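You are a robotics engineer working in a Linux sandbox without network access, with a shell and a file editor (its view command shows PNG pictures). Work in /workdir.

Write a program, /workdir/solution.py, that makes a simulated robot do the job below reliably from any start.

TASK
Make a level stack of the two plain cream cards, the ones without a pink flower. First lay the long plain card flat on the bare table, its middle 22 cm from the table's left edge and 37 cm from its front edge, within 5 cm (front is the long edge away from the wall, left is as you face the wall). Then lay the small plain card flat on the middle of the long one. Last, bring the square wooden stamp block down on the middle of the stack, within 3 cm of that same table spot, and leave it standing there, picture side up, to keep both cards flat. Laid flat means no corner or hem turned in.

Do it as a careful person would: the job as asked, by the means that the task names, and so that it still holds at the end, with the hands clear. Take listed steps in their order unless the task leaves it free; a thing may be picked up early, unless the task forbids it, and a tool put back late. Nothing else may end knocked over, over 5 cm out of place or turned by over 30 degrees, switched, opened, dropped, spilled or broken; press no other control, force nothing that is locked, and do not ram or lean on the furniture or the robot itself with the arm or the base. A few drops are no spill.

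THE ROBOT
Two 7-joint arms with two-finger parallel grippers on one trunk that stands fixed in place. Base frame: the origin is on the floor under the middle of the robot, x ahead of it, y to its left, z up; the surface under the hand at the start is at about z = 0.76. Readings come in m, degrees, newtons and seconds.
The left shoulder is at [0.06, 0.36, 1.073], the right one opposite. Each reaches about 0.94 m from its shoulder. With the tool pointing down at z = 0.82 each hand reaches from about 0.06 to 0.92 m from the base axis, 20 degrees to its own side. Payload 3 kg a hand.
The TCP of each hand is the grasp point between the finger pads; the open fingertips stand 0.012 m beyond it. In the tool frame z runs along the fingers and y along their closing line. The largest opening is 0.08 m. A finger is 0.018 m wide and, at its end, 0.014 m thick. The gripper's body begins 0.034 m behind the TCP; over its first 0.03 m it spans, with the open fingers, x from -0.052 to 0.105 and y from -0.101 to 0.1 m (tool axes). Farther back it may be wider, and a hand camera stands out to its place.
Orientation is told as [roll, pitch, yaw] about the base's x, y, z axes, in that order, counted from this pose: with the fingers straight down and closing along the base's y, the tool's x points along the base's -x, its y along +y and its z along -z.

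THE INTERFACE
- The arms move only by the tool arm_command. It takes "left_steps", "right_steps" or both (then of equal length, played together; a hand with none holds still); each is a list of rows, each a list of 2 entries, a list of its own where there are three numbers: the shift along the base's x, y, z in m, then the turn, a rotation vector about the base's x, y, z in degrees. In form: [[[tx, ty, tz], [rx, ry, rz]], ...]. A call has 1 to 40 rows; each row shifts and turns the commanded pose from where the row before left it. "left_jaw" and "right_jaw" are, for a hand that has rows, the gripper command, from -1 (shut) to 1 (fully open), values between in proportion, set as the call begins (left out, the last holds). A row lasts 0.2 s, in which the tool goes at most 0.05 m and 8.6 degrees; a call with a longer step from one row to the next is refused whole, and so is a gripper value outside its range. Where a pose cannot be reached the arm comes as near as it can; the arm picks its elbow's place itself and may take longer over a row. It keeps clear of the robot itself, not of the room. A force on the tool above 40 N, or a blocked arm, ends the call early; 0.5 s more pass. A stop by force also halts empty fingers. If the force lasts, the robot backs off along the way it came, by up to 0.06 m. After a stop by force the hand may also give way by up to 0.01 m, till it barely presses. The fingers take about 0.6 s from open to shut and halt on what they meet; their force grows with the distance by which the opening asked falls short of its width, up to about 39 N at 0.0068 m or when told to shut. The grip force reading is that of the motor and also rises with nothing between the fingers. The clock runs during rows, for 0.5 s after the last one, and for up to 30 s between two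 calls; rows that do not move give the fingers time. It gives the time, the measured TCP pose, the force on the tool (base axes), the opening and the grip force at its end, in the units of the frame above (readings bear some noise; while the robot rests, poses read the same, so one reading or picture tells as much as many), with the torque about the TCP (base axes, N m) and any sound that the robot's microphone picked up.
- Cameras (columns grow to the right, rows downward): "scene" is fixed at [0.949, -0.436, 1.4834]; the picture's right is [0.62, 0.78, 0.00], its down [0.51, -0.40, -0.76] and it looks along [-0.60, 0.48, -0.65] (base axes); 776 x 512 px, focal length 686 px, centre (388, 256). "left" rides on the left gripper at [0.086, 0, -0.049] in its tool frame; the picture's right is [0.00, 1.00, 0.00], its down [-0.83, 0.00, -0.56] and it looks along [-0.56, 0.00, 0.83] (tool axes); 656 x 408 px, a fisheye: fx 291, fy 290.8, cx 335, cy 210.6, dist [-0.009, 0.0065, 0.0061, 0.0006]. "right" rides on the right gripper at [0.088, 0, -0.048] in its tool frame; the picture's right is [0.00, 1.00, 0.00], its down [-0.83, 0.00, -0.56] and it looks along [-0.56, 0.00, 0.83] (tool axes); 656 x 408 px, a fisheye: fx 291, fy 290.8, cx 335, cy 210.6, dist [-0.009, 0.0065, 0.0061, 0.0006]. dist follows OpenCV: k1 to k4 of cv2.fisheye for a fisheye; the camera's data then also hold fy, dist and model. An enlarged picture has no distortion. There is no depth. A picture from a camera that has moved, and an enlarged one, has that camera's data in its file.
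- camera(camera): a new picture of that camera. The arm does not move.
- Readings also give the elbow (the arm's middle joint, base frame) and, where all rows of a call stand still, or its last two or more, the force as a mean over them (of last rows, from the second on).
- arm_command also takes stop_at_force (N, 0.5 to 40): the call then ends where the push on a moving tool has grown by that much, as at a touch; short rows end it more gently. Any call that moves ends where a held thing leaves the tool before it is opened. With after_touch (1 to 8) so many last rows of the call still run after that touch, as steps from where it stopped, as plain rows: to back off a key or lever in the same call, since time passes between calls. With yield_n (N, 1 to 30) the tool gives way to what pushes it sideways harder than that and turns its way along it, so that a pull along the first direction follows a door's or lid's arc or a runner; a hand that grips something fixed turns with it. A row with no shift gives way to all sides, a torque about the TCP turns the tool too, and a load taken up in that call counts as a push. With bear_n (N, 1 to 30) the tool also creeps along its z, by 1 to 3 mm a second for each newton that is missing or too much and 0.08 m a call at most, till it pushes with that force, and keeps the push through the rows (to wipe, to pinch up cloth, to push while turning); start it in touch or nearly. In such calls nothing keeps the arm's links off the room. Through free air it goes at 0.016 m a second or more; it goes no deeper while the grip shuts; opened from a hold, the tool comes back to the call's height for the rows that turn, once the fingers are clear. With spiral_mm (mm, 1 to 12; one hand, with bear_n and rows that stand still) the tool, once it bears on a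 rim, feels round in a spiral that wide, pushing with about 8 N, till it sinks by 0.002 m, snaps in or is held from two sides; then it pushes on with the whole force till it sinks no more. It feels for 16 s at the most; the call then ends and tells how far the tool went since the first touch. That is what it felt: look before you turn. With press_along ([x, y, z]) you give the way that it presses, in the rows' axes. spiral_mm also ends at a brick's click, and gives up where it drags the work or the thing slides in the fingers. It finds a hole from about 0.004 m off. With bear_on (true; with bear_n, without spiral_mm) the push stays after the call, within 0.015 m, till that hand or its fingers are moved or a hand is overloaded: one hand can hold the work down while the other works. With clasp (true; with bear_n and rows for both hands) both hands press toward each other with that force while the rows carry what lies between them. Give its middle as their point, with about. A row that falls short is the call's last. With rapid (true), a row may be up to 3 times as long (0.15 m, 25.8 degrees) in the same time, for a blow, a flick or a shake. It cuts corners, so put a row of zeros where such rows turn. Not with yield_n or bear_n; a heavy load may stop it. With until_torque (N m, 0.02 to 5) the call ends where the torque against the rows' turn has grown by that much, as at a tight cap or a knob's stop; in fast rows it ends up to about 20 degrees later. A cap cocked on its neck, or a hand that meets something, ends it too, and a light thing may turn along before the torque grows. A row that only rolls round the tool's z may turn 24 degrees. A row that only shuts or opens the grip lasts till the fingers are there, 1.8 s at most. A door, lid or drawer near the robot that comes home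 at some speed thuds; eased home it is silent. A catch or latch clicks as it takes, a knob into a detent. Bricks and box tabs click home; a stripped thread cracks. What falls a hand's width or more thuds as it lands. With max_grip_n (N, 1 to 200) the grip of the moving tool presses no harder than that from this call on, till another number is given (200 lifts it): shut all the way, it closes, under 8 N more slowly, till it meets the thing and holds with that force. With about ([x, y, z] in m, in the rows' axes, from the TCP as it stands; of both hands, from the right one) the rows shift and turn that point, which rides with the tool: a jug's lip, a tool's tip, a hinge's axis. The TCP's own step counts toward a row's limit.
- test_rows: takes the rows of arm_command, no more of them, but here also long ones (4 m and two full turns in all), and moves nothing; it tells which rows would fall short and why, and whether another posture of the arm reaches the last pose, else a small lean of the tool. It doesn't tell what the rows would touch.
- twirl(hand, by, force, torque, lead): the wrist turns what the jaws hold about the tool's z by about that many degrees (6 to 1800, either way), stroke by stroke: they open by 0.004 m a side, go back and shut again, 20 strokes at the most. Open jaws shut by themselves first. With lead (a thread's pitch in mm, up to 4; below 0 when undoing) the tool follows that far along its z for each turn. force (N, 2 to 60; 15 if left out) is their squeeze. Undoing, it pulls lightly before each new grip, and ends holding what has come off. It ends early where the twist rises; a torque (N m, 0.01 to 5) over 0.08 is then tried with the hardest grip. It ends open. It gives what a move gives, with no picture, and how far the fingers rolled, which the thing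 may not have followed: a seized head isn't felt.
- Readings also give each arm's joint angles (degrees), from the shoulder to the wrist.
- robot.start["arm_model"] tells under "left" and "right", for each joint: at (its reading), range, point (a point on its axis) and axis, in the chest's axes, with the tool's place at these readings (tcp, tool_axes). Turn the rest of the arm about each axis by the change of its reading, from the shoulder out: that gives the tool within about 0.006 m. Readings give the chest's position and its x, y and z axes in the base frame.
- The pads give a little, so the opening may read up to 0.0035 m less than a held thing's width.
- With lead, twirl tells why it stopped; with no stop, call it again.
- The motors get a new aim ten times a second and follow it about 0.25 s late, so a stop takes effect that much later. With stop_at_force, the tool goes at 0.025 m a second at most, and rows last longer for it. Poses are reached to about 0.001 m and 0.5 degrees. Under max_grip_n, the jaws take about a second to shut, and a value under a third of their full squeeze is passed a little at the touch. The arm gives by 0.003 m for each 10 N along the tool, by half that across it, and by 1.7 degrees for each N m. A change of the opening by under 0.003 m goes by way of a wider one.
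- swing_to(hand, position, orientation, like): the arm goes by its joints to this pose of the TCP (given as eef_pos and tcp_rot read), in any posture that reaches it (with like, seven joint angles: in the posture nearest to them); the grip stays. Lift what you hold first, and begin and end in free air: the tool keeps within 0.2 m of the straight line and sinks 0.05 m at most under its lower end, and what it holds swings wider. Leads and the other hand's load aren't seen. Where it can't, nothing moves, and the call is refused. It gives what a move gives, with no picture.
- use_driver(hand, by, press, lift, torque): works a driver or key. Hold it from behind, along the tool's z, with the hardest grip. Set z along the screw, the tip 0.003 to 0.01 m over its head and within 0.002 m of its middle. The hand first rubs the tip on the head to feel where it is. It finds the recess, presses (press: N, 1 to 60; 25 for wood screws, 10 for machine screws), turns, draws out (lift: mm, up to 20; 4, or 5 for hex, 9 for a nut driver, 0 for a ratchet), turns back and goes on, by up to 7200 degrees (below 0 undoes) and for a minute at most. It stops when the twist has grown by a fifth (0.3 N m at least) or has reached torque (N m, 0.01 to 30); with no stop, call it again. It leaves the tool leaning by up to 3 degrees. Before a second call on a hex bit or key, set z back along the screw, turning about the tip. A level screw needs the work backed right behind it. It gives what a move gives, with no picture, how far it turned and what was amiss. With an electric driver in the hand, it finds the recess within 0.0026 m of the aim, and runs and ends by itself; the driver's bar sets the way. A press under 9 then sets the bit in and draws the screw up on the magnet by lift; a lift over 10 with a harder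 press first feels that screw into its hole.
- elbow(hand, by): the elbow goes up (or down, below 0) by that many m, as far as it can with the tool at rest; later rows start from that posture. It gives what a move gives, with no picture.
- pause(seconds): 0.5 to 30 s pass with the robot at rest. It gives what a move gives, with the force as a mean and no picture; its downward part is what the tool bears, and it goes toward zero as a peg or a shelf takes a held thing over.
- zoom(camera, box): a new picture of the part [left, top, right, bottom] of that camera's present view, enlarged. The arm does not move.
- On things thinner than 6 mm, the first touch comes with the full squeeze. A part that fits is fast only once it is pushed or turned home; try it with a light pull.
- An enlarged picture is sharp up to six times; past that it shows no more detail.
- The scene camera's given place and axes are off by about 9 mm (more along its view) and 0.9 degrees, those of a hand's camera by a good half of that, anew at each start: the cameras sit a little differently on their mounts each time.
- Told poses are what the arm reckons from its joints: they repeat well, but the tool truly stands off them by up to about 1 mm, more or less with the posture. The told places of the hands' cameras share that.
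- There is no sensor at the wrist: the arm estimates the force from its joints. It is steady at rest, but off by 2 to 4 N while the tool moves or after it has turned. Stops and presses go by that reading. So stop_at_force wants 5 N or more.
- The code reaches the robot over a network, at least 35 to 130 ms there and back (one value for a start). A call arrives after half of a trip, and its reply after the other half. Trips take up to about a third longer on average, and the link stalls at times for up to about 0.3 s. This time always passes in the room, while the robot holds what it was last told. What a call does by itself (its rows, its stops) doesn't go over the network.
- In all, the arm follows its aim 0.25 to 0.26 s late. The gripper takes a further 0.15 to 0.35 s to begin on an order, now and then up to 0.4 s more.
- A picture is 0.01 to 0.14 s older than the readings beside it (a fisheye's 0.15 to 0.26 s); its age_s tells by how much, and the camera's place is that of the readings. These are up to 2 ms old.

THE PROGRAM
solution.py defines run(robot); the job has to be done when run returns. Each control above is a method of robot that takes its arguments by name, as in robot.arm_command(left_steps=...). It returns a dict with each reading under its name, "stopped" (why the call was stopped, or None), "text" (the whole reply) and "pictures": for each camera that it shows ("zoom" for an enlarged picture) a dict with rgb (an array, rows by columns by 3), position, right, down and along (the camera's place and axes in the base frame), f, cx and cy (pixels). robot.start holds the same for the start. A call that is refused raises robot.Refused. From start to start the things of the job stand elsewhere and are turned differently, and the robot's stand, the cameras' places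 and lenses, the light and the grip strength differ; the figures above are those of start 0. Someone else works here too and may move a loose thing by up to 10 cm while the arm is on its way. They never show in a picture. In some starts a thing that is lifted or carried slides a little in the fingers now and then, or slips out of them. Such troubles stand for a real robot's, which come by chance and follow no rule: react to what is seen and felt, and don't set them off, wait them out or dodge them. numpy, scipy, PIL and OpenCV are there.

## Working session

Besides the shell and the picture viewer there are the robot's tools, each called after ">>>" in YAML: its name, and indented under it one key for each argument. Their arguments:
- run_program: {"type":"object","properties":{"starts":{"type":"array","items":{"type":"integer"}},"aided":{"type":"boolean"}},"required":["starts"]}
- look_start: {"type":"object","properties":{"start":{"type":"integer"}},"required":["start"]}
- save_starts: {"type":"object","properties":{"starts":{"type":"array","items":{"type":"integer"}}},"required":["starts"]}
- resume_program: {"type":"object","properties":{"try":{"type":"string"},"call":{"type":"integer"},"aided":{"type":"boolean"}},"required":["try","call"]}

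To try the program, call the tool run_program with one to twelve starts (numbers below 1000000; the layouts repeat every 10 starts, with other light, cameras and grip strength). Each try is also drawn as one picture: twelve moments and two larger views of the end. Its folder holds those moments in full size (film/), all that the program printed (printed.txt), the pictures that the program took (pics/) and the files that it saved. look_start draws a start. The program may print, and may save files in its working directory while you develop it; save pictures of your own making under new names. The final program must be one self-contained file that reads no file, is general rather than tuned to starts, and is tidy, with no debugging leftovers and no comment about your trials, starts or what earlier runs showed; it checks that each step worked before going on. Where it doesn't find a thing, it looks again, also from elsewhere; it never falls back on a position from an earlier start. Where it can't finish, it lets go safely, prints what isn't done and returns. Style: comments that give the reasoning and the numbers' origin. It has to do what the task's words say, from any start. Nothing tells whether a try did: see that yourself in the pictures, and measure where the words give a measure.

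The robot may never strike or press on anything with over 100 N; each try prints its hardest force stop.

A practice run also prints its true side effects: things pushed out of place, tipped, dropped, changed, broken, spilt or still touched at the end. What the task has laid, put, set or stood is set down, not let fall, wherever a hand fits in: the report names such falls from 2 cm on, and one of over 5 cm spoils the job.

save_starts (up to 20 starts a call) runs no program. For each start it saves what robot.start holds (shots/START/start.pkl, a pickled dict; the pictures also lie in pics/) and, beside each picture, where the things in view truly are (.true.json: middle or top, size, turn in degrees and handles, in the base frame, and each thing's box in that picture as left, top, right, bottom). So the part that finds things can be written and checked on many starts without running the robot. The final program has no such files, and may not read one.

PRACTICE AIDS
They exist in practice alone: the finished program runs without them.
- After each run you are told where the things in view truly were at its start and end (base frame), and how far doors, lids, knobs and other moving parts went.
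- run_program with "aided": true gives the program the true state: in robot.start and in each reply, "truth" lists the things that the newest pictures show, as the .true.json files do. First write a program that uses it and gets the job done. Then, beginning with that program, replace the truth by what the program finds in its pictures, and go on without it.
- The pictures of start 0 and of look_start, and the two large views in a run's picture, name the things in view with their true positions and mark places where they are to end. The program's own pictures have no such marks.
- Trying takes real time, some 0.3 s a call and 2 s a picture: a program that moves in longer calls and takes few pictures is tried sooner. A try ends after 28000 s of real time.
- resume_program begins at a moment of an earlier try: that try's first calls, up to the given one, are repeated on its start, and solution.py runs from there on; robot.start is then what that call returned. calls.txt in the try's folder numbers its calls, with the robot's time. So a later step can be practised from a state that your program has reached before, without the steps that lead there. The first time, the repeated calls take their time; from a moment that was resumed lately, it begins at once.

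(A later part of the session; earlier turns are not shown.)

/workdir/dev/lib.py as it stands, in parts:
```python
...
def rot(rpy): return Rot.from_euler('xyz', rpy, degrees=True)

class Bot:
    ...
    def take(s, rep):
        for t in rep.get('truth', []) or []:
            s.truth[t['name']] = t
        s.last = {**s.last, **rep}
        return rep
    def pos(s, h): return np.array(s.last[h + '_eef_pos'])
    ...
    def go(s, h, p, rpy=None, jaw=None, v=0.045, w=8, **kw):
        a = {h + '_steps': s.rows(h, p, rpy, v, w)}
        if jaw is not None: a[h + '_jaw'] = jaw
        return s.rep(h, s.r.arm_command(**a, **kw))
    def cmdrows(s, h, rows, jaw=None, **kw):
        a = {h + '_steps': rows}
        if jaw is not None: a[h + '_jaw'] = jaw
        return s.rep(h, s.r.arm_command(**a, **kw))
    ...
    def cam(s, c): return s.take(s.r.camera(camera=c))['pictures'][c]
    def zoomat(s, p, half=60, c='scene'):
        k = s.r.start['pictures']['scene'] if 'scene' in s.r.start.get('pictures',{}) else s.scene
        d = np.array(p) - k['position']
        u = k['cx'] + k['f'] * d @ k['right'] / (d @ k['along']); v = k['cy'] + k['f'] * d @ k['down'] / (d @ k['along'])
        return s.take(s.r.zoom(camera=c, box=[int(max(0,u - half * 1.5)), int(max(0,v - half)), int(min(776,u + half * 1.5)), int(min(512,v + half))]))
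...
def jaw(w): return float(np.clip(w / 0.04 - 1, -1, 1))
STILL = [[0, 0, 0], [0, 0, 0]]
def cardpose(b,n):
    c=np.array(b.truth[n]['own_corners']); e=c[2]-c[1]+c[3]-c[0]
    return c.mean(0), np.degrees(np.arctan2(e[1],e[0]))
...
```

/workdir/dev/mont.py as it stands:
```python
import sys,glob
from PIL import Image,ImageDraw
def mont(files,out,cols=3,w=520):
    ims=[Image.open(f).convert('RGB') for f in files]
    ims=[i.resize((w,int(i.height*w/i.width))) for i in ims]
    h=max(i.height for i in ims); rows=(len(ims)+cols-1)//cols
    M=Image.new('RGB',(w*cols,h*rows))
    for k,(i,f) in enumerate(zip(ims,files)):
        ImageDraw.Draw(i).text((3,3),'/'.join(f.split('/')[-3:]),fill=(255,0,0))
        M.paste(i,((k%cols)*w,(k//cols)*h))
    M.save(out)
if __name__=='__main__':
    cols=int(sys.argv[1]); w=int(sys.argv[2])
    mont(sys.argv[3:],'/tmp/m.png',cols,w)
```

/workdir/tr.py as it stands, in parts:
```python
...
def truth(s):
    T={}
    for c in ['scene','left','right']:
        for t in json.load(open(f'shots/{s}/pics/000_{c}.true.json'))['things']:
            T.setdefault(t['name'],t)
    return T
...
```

View /tmp/m.png

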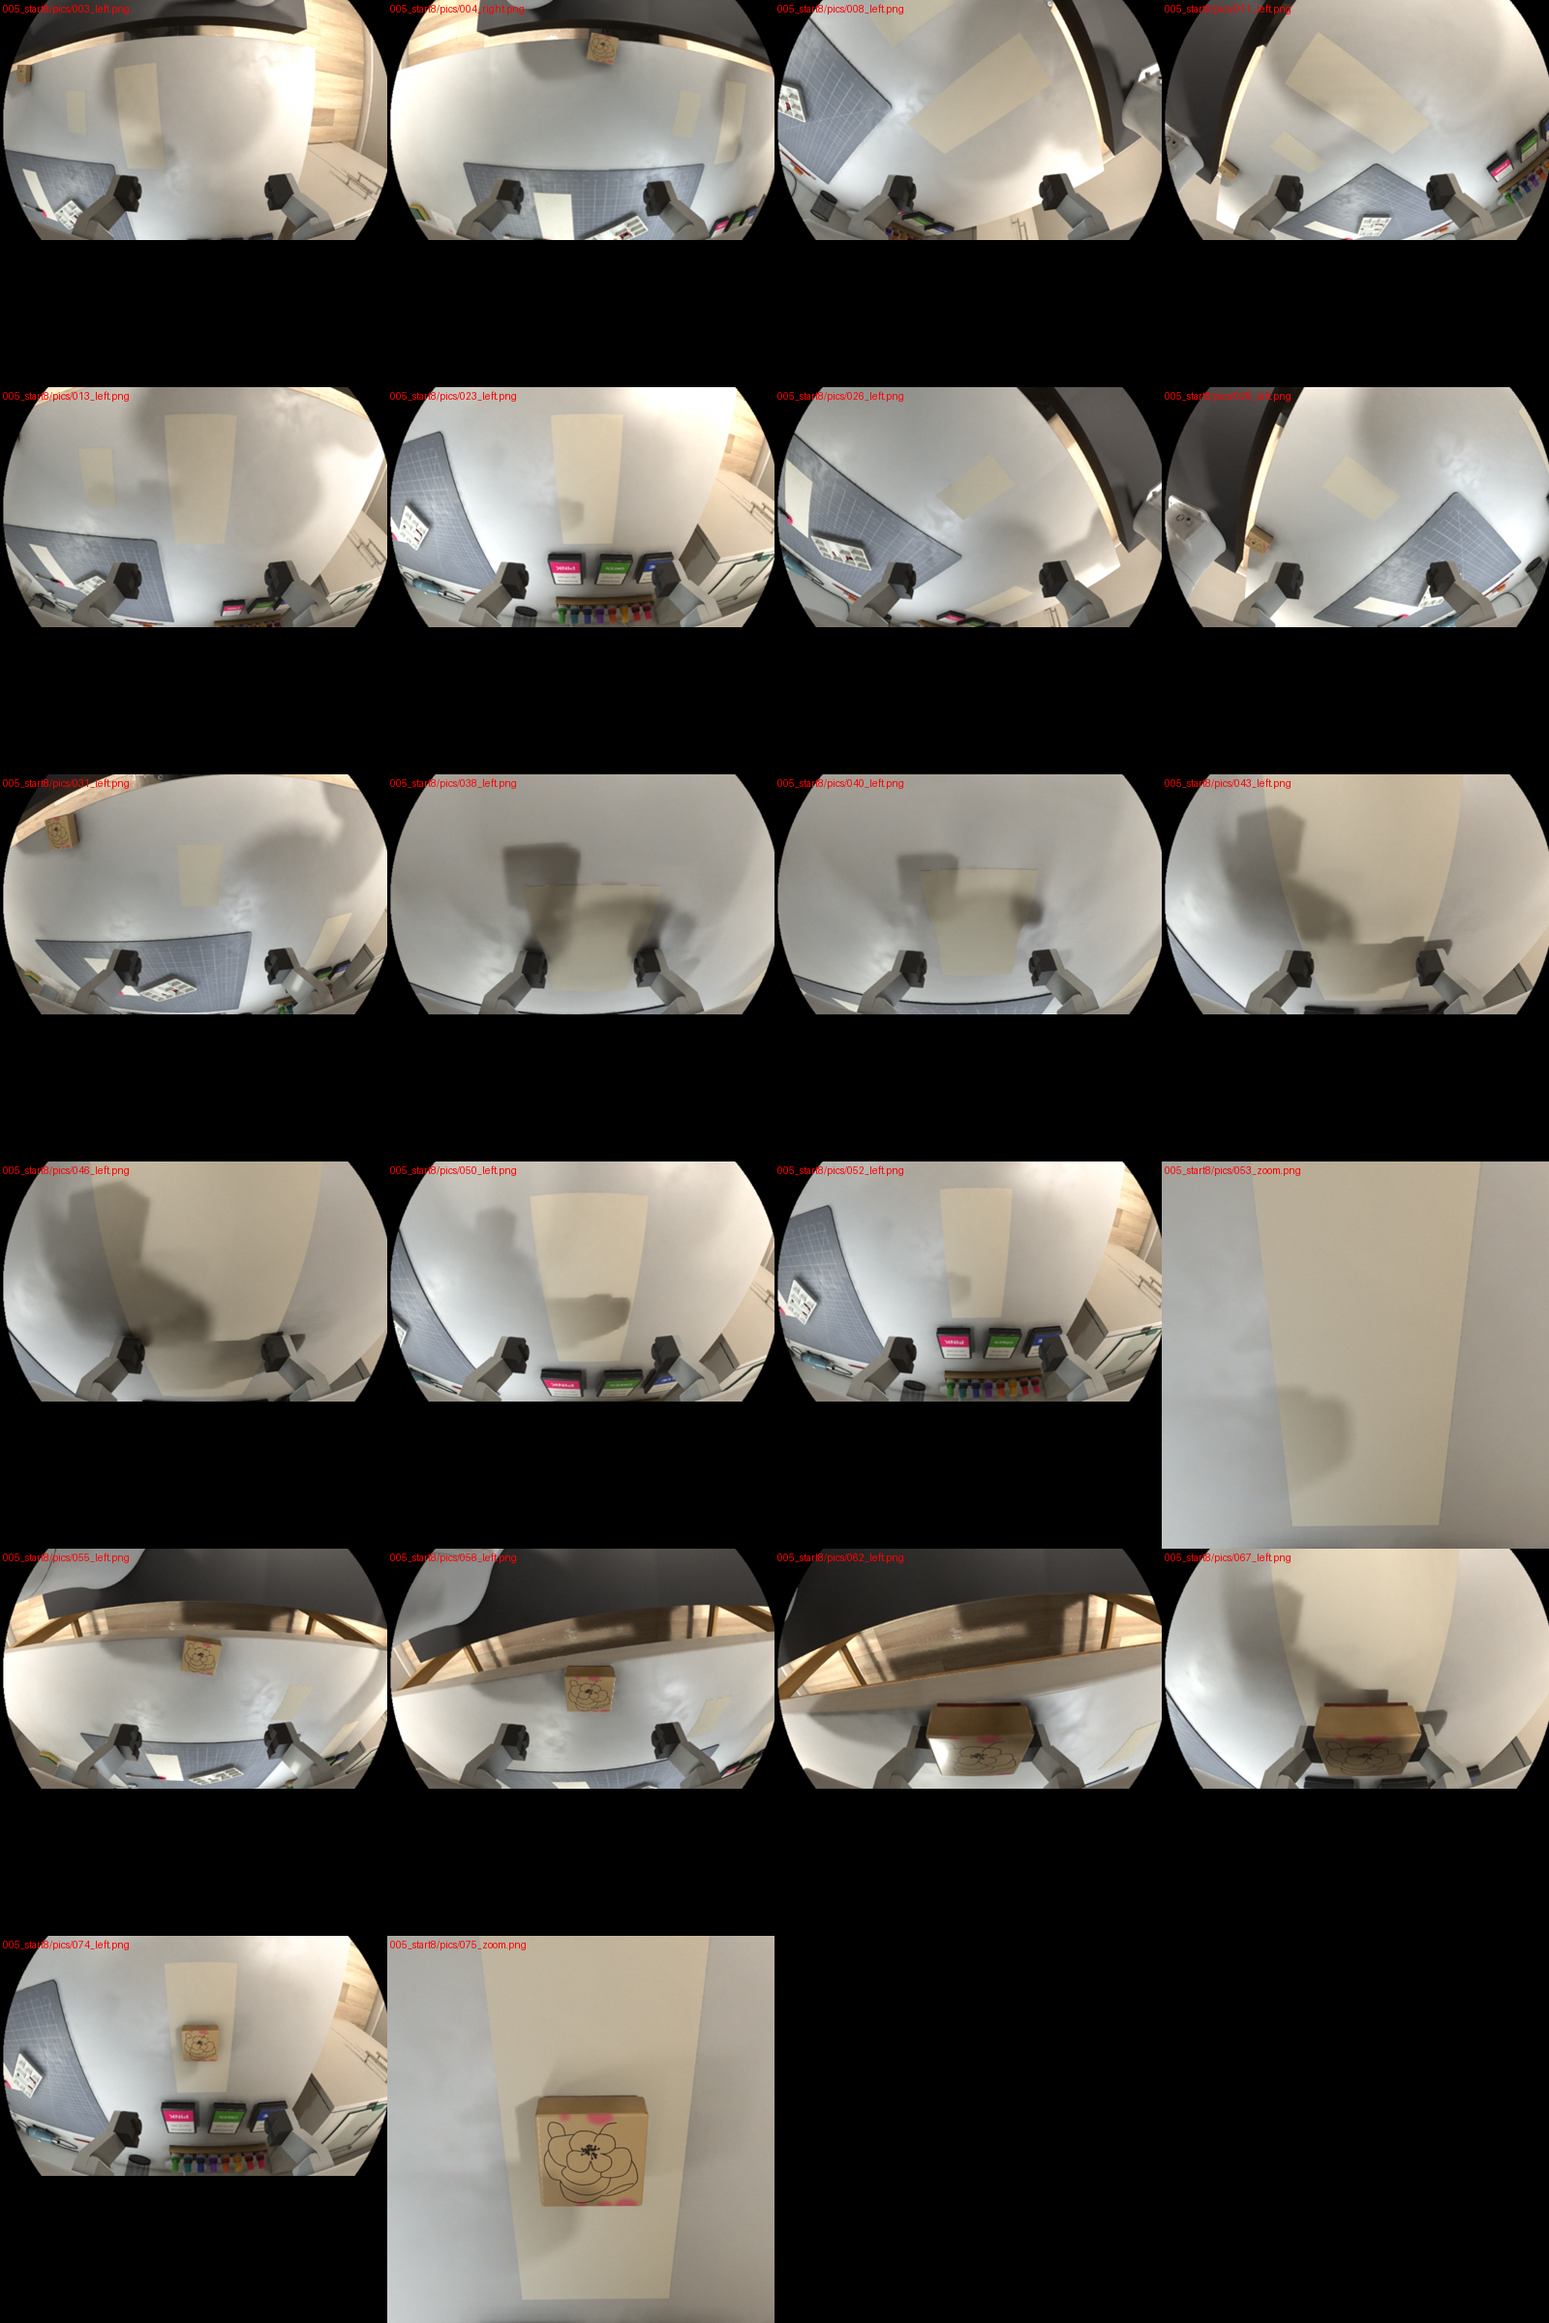

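```bash
cd /workdir; cat >> dev/lib.py <<'E'
import json, io, contextlib
def wrap(a,p=180): return (a+p/2)%p-p/2
def run(robot):
    buf=io.StringIO()
    with contextlib.redirect_stdout(buf):
        try: run2(robot)
        except Exception as e:
            import traceback; print(traceback.format_exc())
    open('log.txt','w').write(buf.getvalue())
E
cat > dev/e5.py <<'E'
def run2(robot):
    b = Bot(robot)
    S='paper offcut'
    PARK={'left':[0.36,0.55,1.0],'right':[0.36,-0.55,1.0]}
    h='right'
    b.go('left',PARK['left'])
    r=robot.test_rows(right_steps=[[[0.3,0.5,-0.2],[0,0,0]],[[-0.3,-0.5,0],[0,0,0]]]); print('RES',r)
    r=robot.test_rows(right_steps=[[[-0.1,0.,-0.1],[0,0,0]],[[0,0,0],[0,0,30]]]); print('RES',r)
    c,ys=cardpose(b,S)
    b.go(h,[c[0],c[1],0.9],[0,0,ys])
    for pre,mode in [(0,'fast'),(0.0005,'fast'),(-0.0003,'fast'),(0.001,'step'),(0.0005,'step'),(0.001,'soft'),(0.0005,'soft'),(0,'soft'),(0.002,'soft')]:
        c,ys=cardpose(b,S)
        b.go(h,[c[0],c[1],0.79],[0,0,ys],jaw=jaw(0.076),max_grip_n=200)
        b.go(h,[c[0],c[1],0.776],[0,0,ys],v=0.01)
        b.go(h,[c[0],c[1],0.766],[0,0,ys],v=0.0008,stop_at_force=5)
        z=b.pos(h)[2]
        r=b.cmdrows(h,[[[0,0,-pre/2],[0,0,0]]]*2+[STILL]*2); F=r[h+'_contact_force']
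        stops=[]
        if mode=='fast': stops.append(b.cmdrows(h,[STILL]*5,jaw=jaw(0.054))['stopped'])
        if mode=='soft': stops.append(b.cmdrows(h,[STILL]*8,jaw=jaw(0.054),max_grip_n=6)['stopped'])
        if mode=='step':
            for w in (0.072,0.068,0.064,0.0605,0.057,0.0535): stops.append(b.cmdrows(h,[STILL]*3,jaw=jaw(w))['stopped'])
        b.cmdrows(h,[[[0,0,0.004],[0,0,0]]]*4); b.cam(h)
        print('RES',pre,mode,'z',z,'rpy',r[h+'_tcp_rot'],'F',F,[bool(s) for s in stops],b.last[h+'_width'],b.last[h+'_finger_force'],b.truth[S]['top_z'])
        b.go(h,[c[0],c[1],z+0.002],[0,0,ys],v=0.005)
        b.cmdrows(h,[STILL]*5,jaw=jaw(0.076),max_grip_n=200)
        b.go(h,[c[0],c[1],0.80],[0,0,ys]); b.cam(h)
    b.zoomat(c,40)
E
cat dev/lib.py dev/e5.py > solution.py
```

```text
(no output)
```

>>> run_program:
  starts: [3]
  aided: true

```text
start 3: the program ran to its end; ended at 132 s after 114 calls; force stops 5, the hardest at 40 N; side effects: none; picture: runs/006_start3/film.png
truly, at the start (base frame, m): blank card middle [0.37, -0.07, 0.76], its own corners [[0.261, -0.03, 0.76], [0.264, -0.118, 0.76], [0.479, -0.111, 0.76], [0.476, -0.022, 0.76]], 100% lying open; table left side top [0.58, 0.08, 0.76], turned -90.0 degrees; paper offcut middle [0.35, -0.23, 0.76], its own corners [[0.304, -0.194, 0.76], [0.297, -0.254, 0.76], [0.396, -0.266, 0.76], [0.403, -0.206, 0.76]], 100% lying open; rose rubber stamp middle [0.359, -0.367, 0.771], turned -149.0 degrees; white lamp head middle [0.796, -0.066, 1.188], turned to -0.0 degrees (shut 0.0, open 35.0); green ink pad lid middle [0.762, 0.14, 0.774], turned -94.0 degrees; porcelain palette middle [0.679, -0.366, 0.771], turned -55.0 degrees; pink ink pad lid middle [0.762,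 0.045, 0.774], turned -87.0 degrees; green ink pad middle [0.762, 0.14, 0.767], turned -94.0 degrees; pink ink pad middle [0.762, 0.045, 0.767], turned -87.0 degrees; blue ink pad lid middle [0.762, 0.235, 0.774], turned -88.0 degrees; blue ink pad middle [0.762, 0.235, 0.767], turned -88.0 degrees; cutting mat middle [0.701, -0.45, 0.761], turned -90.0 degrees; purple ink cap middle [0.925, 0.128, 0.822], turned -88.0 degrees; blue ink cap middle [0.925, 0.094, 0.822], turned -97.0 degrees; orange ink cap middle [0.925, 0.162, 0.822], turned -85.0 degrees
truly, at the end (base frame, m): blank card middle [0.37, -0.07, 0.76], its own corners [[0.261, -0.03, 0.76], [0.264, -0.118, 0.76], [0.479, -0.111, 0.76], [0.476, -0.022, 0.76]], 100% lying open; table left side top [0.58, 0.08, 0.76], turned -90.0 degrees; paper offcut middle [0.35, -0.233, 0.76], its own corners [[0.305, -0.196, 0.76], [0.297, -0.256, 0.76], [0.395, -0.269, 0.76], [0.403, -0.21, 0.76]], 100% lying open; rose rubber stamp middle [0.359, -0.367, 0.771], turned -149.0 degrees; porcelain palette middle [0.679, -0.366, 0.771], turned -55.0 degrees; stamped flower card middle [0.643, -0.522, 0.763], its own corners [[0.535, -0.478, 0.763], [0.536, -0.567, 0.763], [0.752, -0.565, 0.763], [0.751, -0.477, 0.763]], 100% lying open; cutting mat middle [0.701, -0.45, 0.761], turned -90.0 degrees
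truly, parts that move: white lamp head turns from 0 (shut) to 35 (open) degrees: -0 at the start, -0 to -0 on the way, -0 at the end
```

```bash
cd /workdir; d=$(ls -d runs/* | tail -1); grep -v '^t=' $d/log.txt | cut -c1-700
```

```text
RES {'stopped': None, 'text': 'right hand would fall short: row 1, 2 (row 1: the arm is stretched; short by 0.184 m and 0.0 degrees; another posture of the arm reaches the last pose)', 'right hand would fall short': 'row 1, 2 (row 1: the arm is stretched; short by 0.184 m and 0.0 degrees; another posture of the arm reaches the last pose)', 'truth': [{'name': 'blank card', 'centre': [0.37, -0.07, 0.76], 'corners': [[0.479, -0.111, 0.76], [0.476, -0.022, 0.76], [0.261, -0.03, 0.76], [0.264, -0.118, 0.76]], 'top_z': 0.76, 'own_corners': [[0.261, -0.03, 0.76], [0.264, -0.118, 0.76], [0.479, -0.111, 0.76], [0.476, -0.022, 0.76]], 'lies_open': 1.0}, {'name': 'table left side', 'top': [0.58, 0.08, 
RES {'stopped': None, 'text': 'every row is in reach', 'every row is in reach': '', 'truth': [{'name': 'blank card', 'centre': [0.37, -0.07, 0.76], 'corners': [[0.479, -0.111, 0.76], [0.476, -0.022, 0.76], [0.261, -0.03, 0.76], [0.264, -0.118, 0.76]], 'top_z': 0.76, 'own_corners': [[0.261, -0.03, 0.76], [0.264, -0.118, 0.76], [0.479, -0.111, 0.76], [0.476, -0.022, 0.76]], 'lies_open': 1.0}, {'name': 'table left side', 'top': [0.58, 0.08, 0.76], 'size': [0.38, 0.22], 'yaw': -90.0}, {'name': 'paper offcut', 'centre': [0.35, -0.23, 0.76], 'corners': [[0.403, -0.206, 0.76], [0.304, -0.194, 0.76], [0.297, -0.254, 0.76], [0.396, -0.266, 0.76]], 'top_z': 0.76, 'own_corners': [[0.304, -0.194, 0.76],
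RES 0 fast z 0.7724 rpy [-0.2, -0.1, -7.0] F [-0.6, 0.0, -0.1] [False] 0.0546 2.3 0.787
RES 0.0005 fast z 0.7723 rpy [-0.1, -0.2, -7.9] F [-0.2, -0.2, 0.1] [False] 0.054 1.7 0.764
RES -0.0003 fast z 0.7723 rpy [0.0, 0.0, -8.0] F [1.1, -1.2, -1.4] [False] 0.0543 1.0 0.776
RES 0.001 step z 0.7724 rpy [0.0, 0.0, -7.0] F [-0.1, 0.0, 3.4] [False, True, False, False, True, False] 0.0535 1.3 0.776
RES 0.0005 step z 0.7723 rpy [0.0, 0.0, -7.0] F [0.0, -0.4, -0.1] [False, False, False, False, True, False] 0.0538 0.6 0.776
RES 0.001 soft z 0.7723 rpy [0.0, 0.0, -7.5] F [0.2, 0.7, 2.6] [True] 0.075 0.1 0.76
RES 0.0005 soft z 0.7724 rpy [0.0, -0.1, -7.5] F [1.0, 0.1, 0.0] [False] 0.0543 0.5 0.786
RES 0 soft z 0.7724 rpy [-0.2, -0.3, -7.6] F [0.0, -0.2, 0.2] [False] 0.0546 0.1 0.76
RES 0.002 soft z 0.7724 rpy [0.0, -0.2, -7.7] F [0.0, -1.5, 7.7] [True] 0.065 0.1 0.76
```

```bash
cd /workdir; d=$(ls -d runs/* | tail -1); python3 dev/mont.py 5 320 $(ls $d/pics/*right.png | tail -n +2) $d/pics/*zoom.png; sed -n 3,22p $d/log.txt | grep '^t=' | sed 's/T=\[[^]]*\]//' | cut -c1-150
```

```text
t=4.8 right p=[0.349, -0.2306, 0.9] r=[-0.1, -0.1, -6.8] F=[0.6, 2.2, 2.7]  w=0.0801 g=0.1 stop=None
t=6.2 right p=[0.3501, -0.2294, 0.7905] r=[0.1, 0.3, -6.9] F=[-0.5, 1.5, 1.1]  w=0.0759 g=0.1 stop=None
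t=7.1 right p=[0.3505, -0.2298, 0.7755] r=[-0.2, -0.1, -7.0] F=[0.6, 0.5, 1.1]  w=0.0759 g=0.1 stop=None
t=8.9 right p=[0.3502, -0.2294, 0.7724] r=[-0.1, -0.1, -7.0] F=[-0.4, -0.3, 0.4]  w=0.0759 g=0.0 stop=stopped in row 6 (right hand): the force on the 
t=10.2 right p=[0.3502, -0.2294, 0.7724] r=[-0.2, -0.1, -7.0] F=[-0.6, 0.0, -0.1]  w=0.0759 g=0.2 stop=None
t=12.2 right p=[0.3502, -0.2294, 0.7725] r=[-0.2, -0.1, -7.0] F=[-0.2, 0.3, -0.3]  w=0.0546 g=2.6 stop=None
t=13.5 right p=[0.3505, -0.2301, 0.7883] r=[-0.2, -0.1, -6.9] F=[-1.4, 0.7, -2.3]  w=0.0546 g=2.3 stop=None
t=14.7 right p=[0.3495, -0.2301, 0.7747] r=[0.3, 0.0, -6.9] F=[-1.2, 0.7, 1.1]  w=0.0546 g=2.7 stop=None
t=16.7 right p=[0.3497, -0.2302, 0.7748] r=[0.3, 0.0, -6.9] F=[-1.0, 0.8, 0.6]  w=0.0756 g=0.0 stop=None
t=17.4 right p=[0.3503, -0.2302, 0.7993] r=[0.1, 0.1, -6.9] F=[-0.9, 0.2, -1.2]  w=0.0756 g=0.2 stop=None
t=18.2 right p=[0.3491, -0.2301, 0.7907] r=[0.0, 0.1, -7.9] F=[-0.9, 0.7, 0.4]  w=0.0756 g=0.1 stop=None
t=19.1 right p=[0.3502, -0.2309, 0.7762] r=[0.0, 0.1, -7.9] F=[-0.3, 0.3, 0.3]  w=0.0756 g=0.0 stop=None
t=21.2 right p=[0.3493, -0.2312, 0.7723] r=[-0.1, -0.2, -7.9] F=[0.1, -0.2, 0.1]  w=0.0756 g=0.1 stop=stopped in row 8 (right hand): the force on the 
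t=22.6 right p=[0.3494, -0.2312, 0.7723] r=[-0.1, -0.2, -7.9] F=[-0.2, -0.2, 0.1]  w=0.0756 g=0.2 stop=None
t=24.3 right p=[0.3493, -0.2312, 0.7723] r=[-0.1, -0.2, -7.9] F=[-0.3, -0.1, 0.2]  w=0.0543 g=2.7 stop=None
t=25.3 right p=[0.3497, -0.2315, 0.7751] r=[-0.1, -0.2, -7.9] F=[-0.8, 0.0, 1.0]  w=0.054 g=1.7 stop=stopped in row 3 (right hand): the held thing lef
t=26.1 right p=[0.3491, -0.2307, 0.775] r=[-0.1, -0.2, -7.9] F=[0.1, -0.3, 0.8]  w=0.054 g=1.1 stop=None
```

View /tmp/m.png

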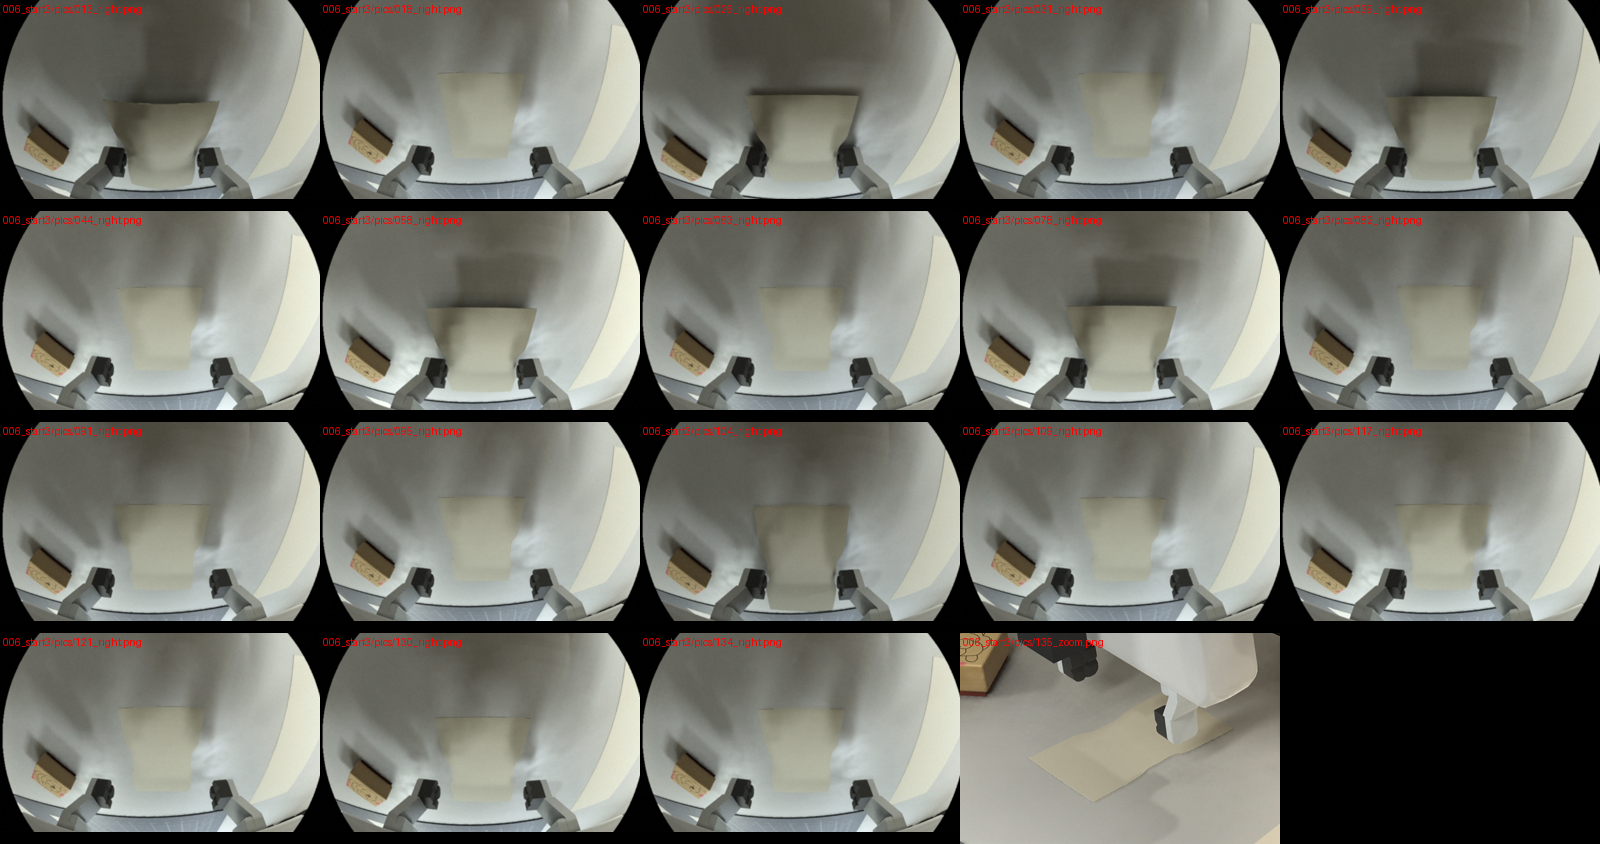

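```bash
cd /workdir; cat >> dev/lib.py <<'E'
def layout(b):
    return {108:0,66:1,117:2,-149:3,-9:4,0:5,-132:6,38:7,-10:8,-15:9}[int(b.truth['rose rubber stamp']['yaw'])]
def project(p,P):
    d=np.asarray(P)-np.array(p['position']); x=d@np.array(p['right']); y=d@np.array(p['down']); z=d@np.array(p['along'])
    if p.get('model')=='fisheye':
        r=np.hypot(x,y)+1e-12; t=np.arctan2(r,z); k=p['dist']; s=t*(1+k[0]*t**2+k[1]*t**4+k[2]*t**6+k[3]*t**8)/r
    else: s=1/z
    return p['cx']+p['f']*x*s, p['cy']+p.get('fy',p['f'])*y*s
def ortho(p,c,yaw,hx,hy,res,z=0.76):
    a,bb=np.meshgrid(np.arange(-hx,hx,res),np.arange(-hy,hy,res),indexing='ij')
    t=np.radians(yaw); P=np.stack([c[0]+a*np.cos(t)-bb*np.sin(t),c[1]+a*np.sin(t)+bb*np.cos(t),a*0+z],-1)
    u,v=project(p,P); return cv2.remap(p['rgb'],u.astype('f4'),v.astype('f4'),cv2.INTER_LINEAR)
def cardshot(b,h,name,tag):
    c,y=cardpose(b,name); p=b.cam(h); c,y=cardpose(b,name); u,v=project(p,c)
    r=70/ np.linalg.norm(c-p['position'])*0.3
    z=b.take(b.r.zoom(camera=h,box=[int(max(0,u-r)),int(max(0,v-r)),int(u+r),int(min(408,v+r))]))['pictures']['zoom']
    Image.fromarray(ortho(z,c,y,0.065,0.05,0.0003)).save(tag+'.png')
E
cat > dev/e6.py <<'E'
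def run2(robot):
    b = Bot(robot)
    S='paper offcut'
    PARK={'left':[0.36,0.55,1.0],'right':[0.36,-0.55,1.0]}
    h='right'
    b.go('left',PARK['left'])
    b.cam(h)
    off,w,mode=[(0,.054,''),(.035,.054,''),(.042,.054,''),(.035,.057,''),(0,.057,''),(.048,.055,''),(0,.054,'two'),(.042,.048,''),(-.042,.054,''),(-.035,.054,'two')][layout(b)]
    c,ys=cardpose(b,S); c0=c.copy(); c=c+rot([0,0,ys]).apply([off,0,0])
    b.go(h,[c[0],c[1],0.9],[0,0,ys])
    b.go(h,[c[0],c[1],0.79],[0,0,ys],jaw=jaw(0.076))
    b.go(h,[c[0],c[1],0.776],[0,0,ys],v=0.01)
    b.go(h,[c[0],c[1],0.766],[0,0,ys],v=0.0008,stop_at_force=5)
    z=b.pos(h)[2]; rp=b.last[h+'_tcp_rot']
    stops=[]
    if mode=='two':
        stops.append(b.cmdrows(h,[STILL]*5,jaw=jaw(0.058))['stopped'])
        stops.append(b.cmdrows(h,[[[0,0,0.001],[0,0,0]]]*2)['stopped'])
    stops.append(b.cmdrows(h,[STILL]*5,jaw=jaw(w))['stopped']); g0=b.last[h+'_finger_force']; b.cam(h); t0=b.truth[S]['top_z']
    stops.append(b.cmdrows(h,[[[0,0,0.004],[0,0,0]]]*4)['stopped']); p=b.cam(h); Image.fromarray(p['rgb'][130:,170:500]).save('held.png')
    print('RES',layout(b),off,w,mode,'z',z,'rpy',rp,[s and s[30:60] for s in stops],b.last[h+'_width'],g0,b.last[h+'_finger_force'],t0,b.truth[S]['top_z'],[k[2] for k in b.truth[S]['own_corners']])
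    b.go(h,[c[0],c[1],z+0.002],[0,0,ys],v=0.005)
    b.cmdrows(h,[STILL]*5,jaw=jaw(0.076))
    b.go(h,[c0[0],c0[1],0.87],[0,0,ys]); cardshot(b,h,S,'after')
E
cat dev/lib.py dev/e6.py > solution.py
```

```text
(no output)
```

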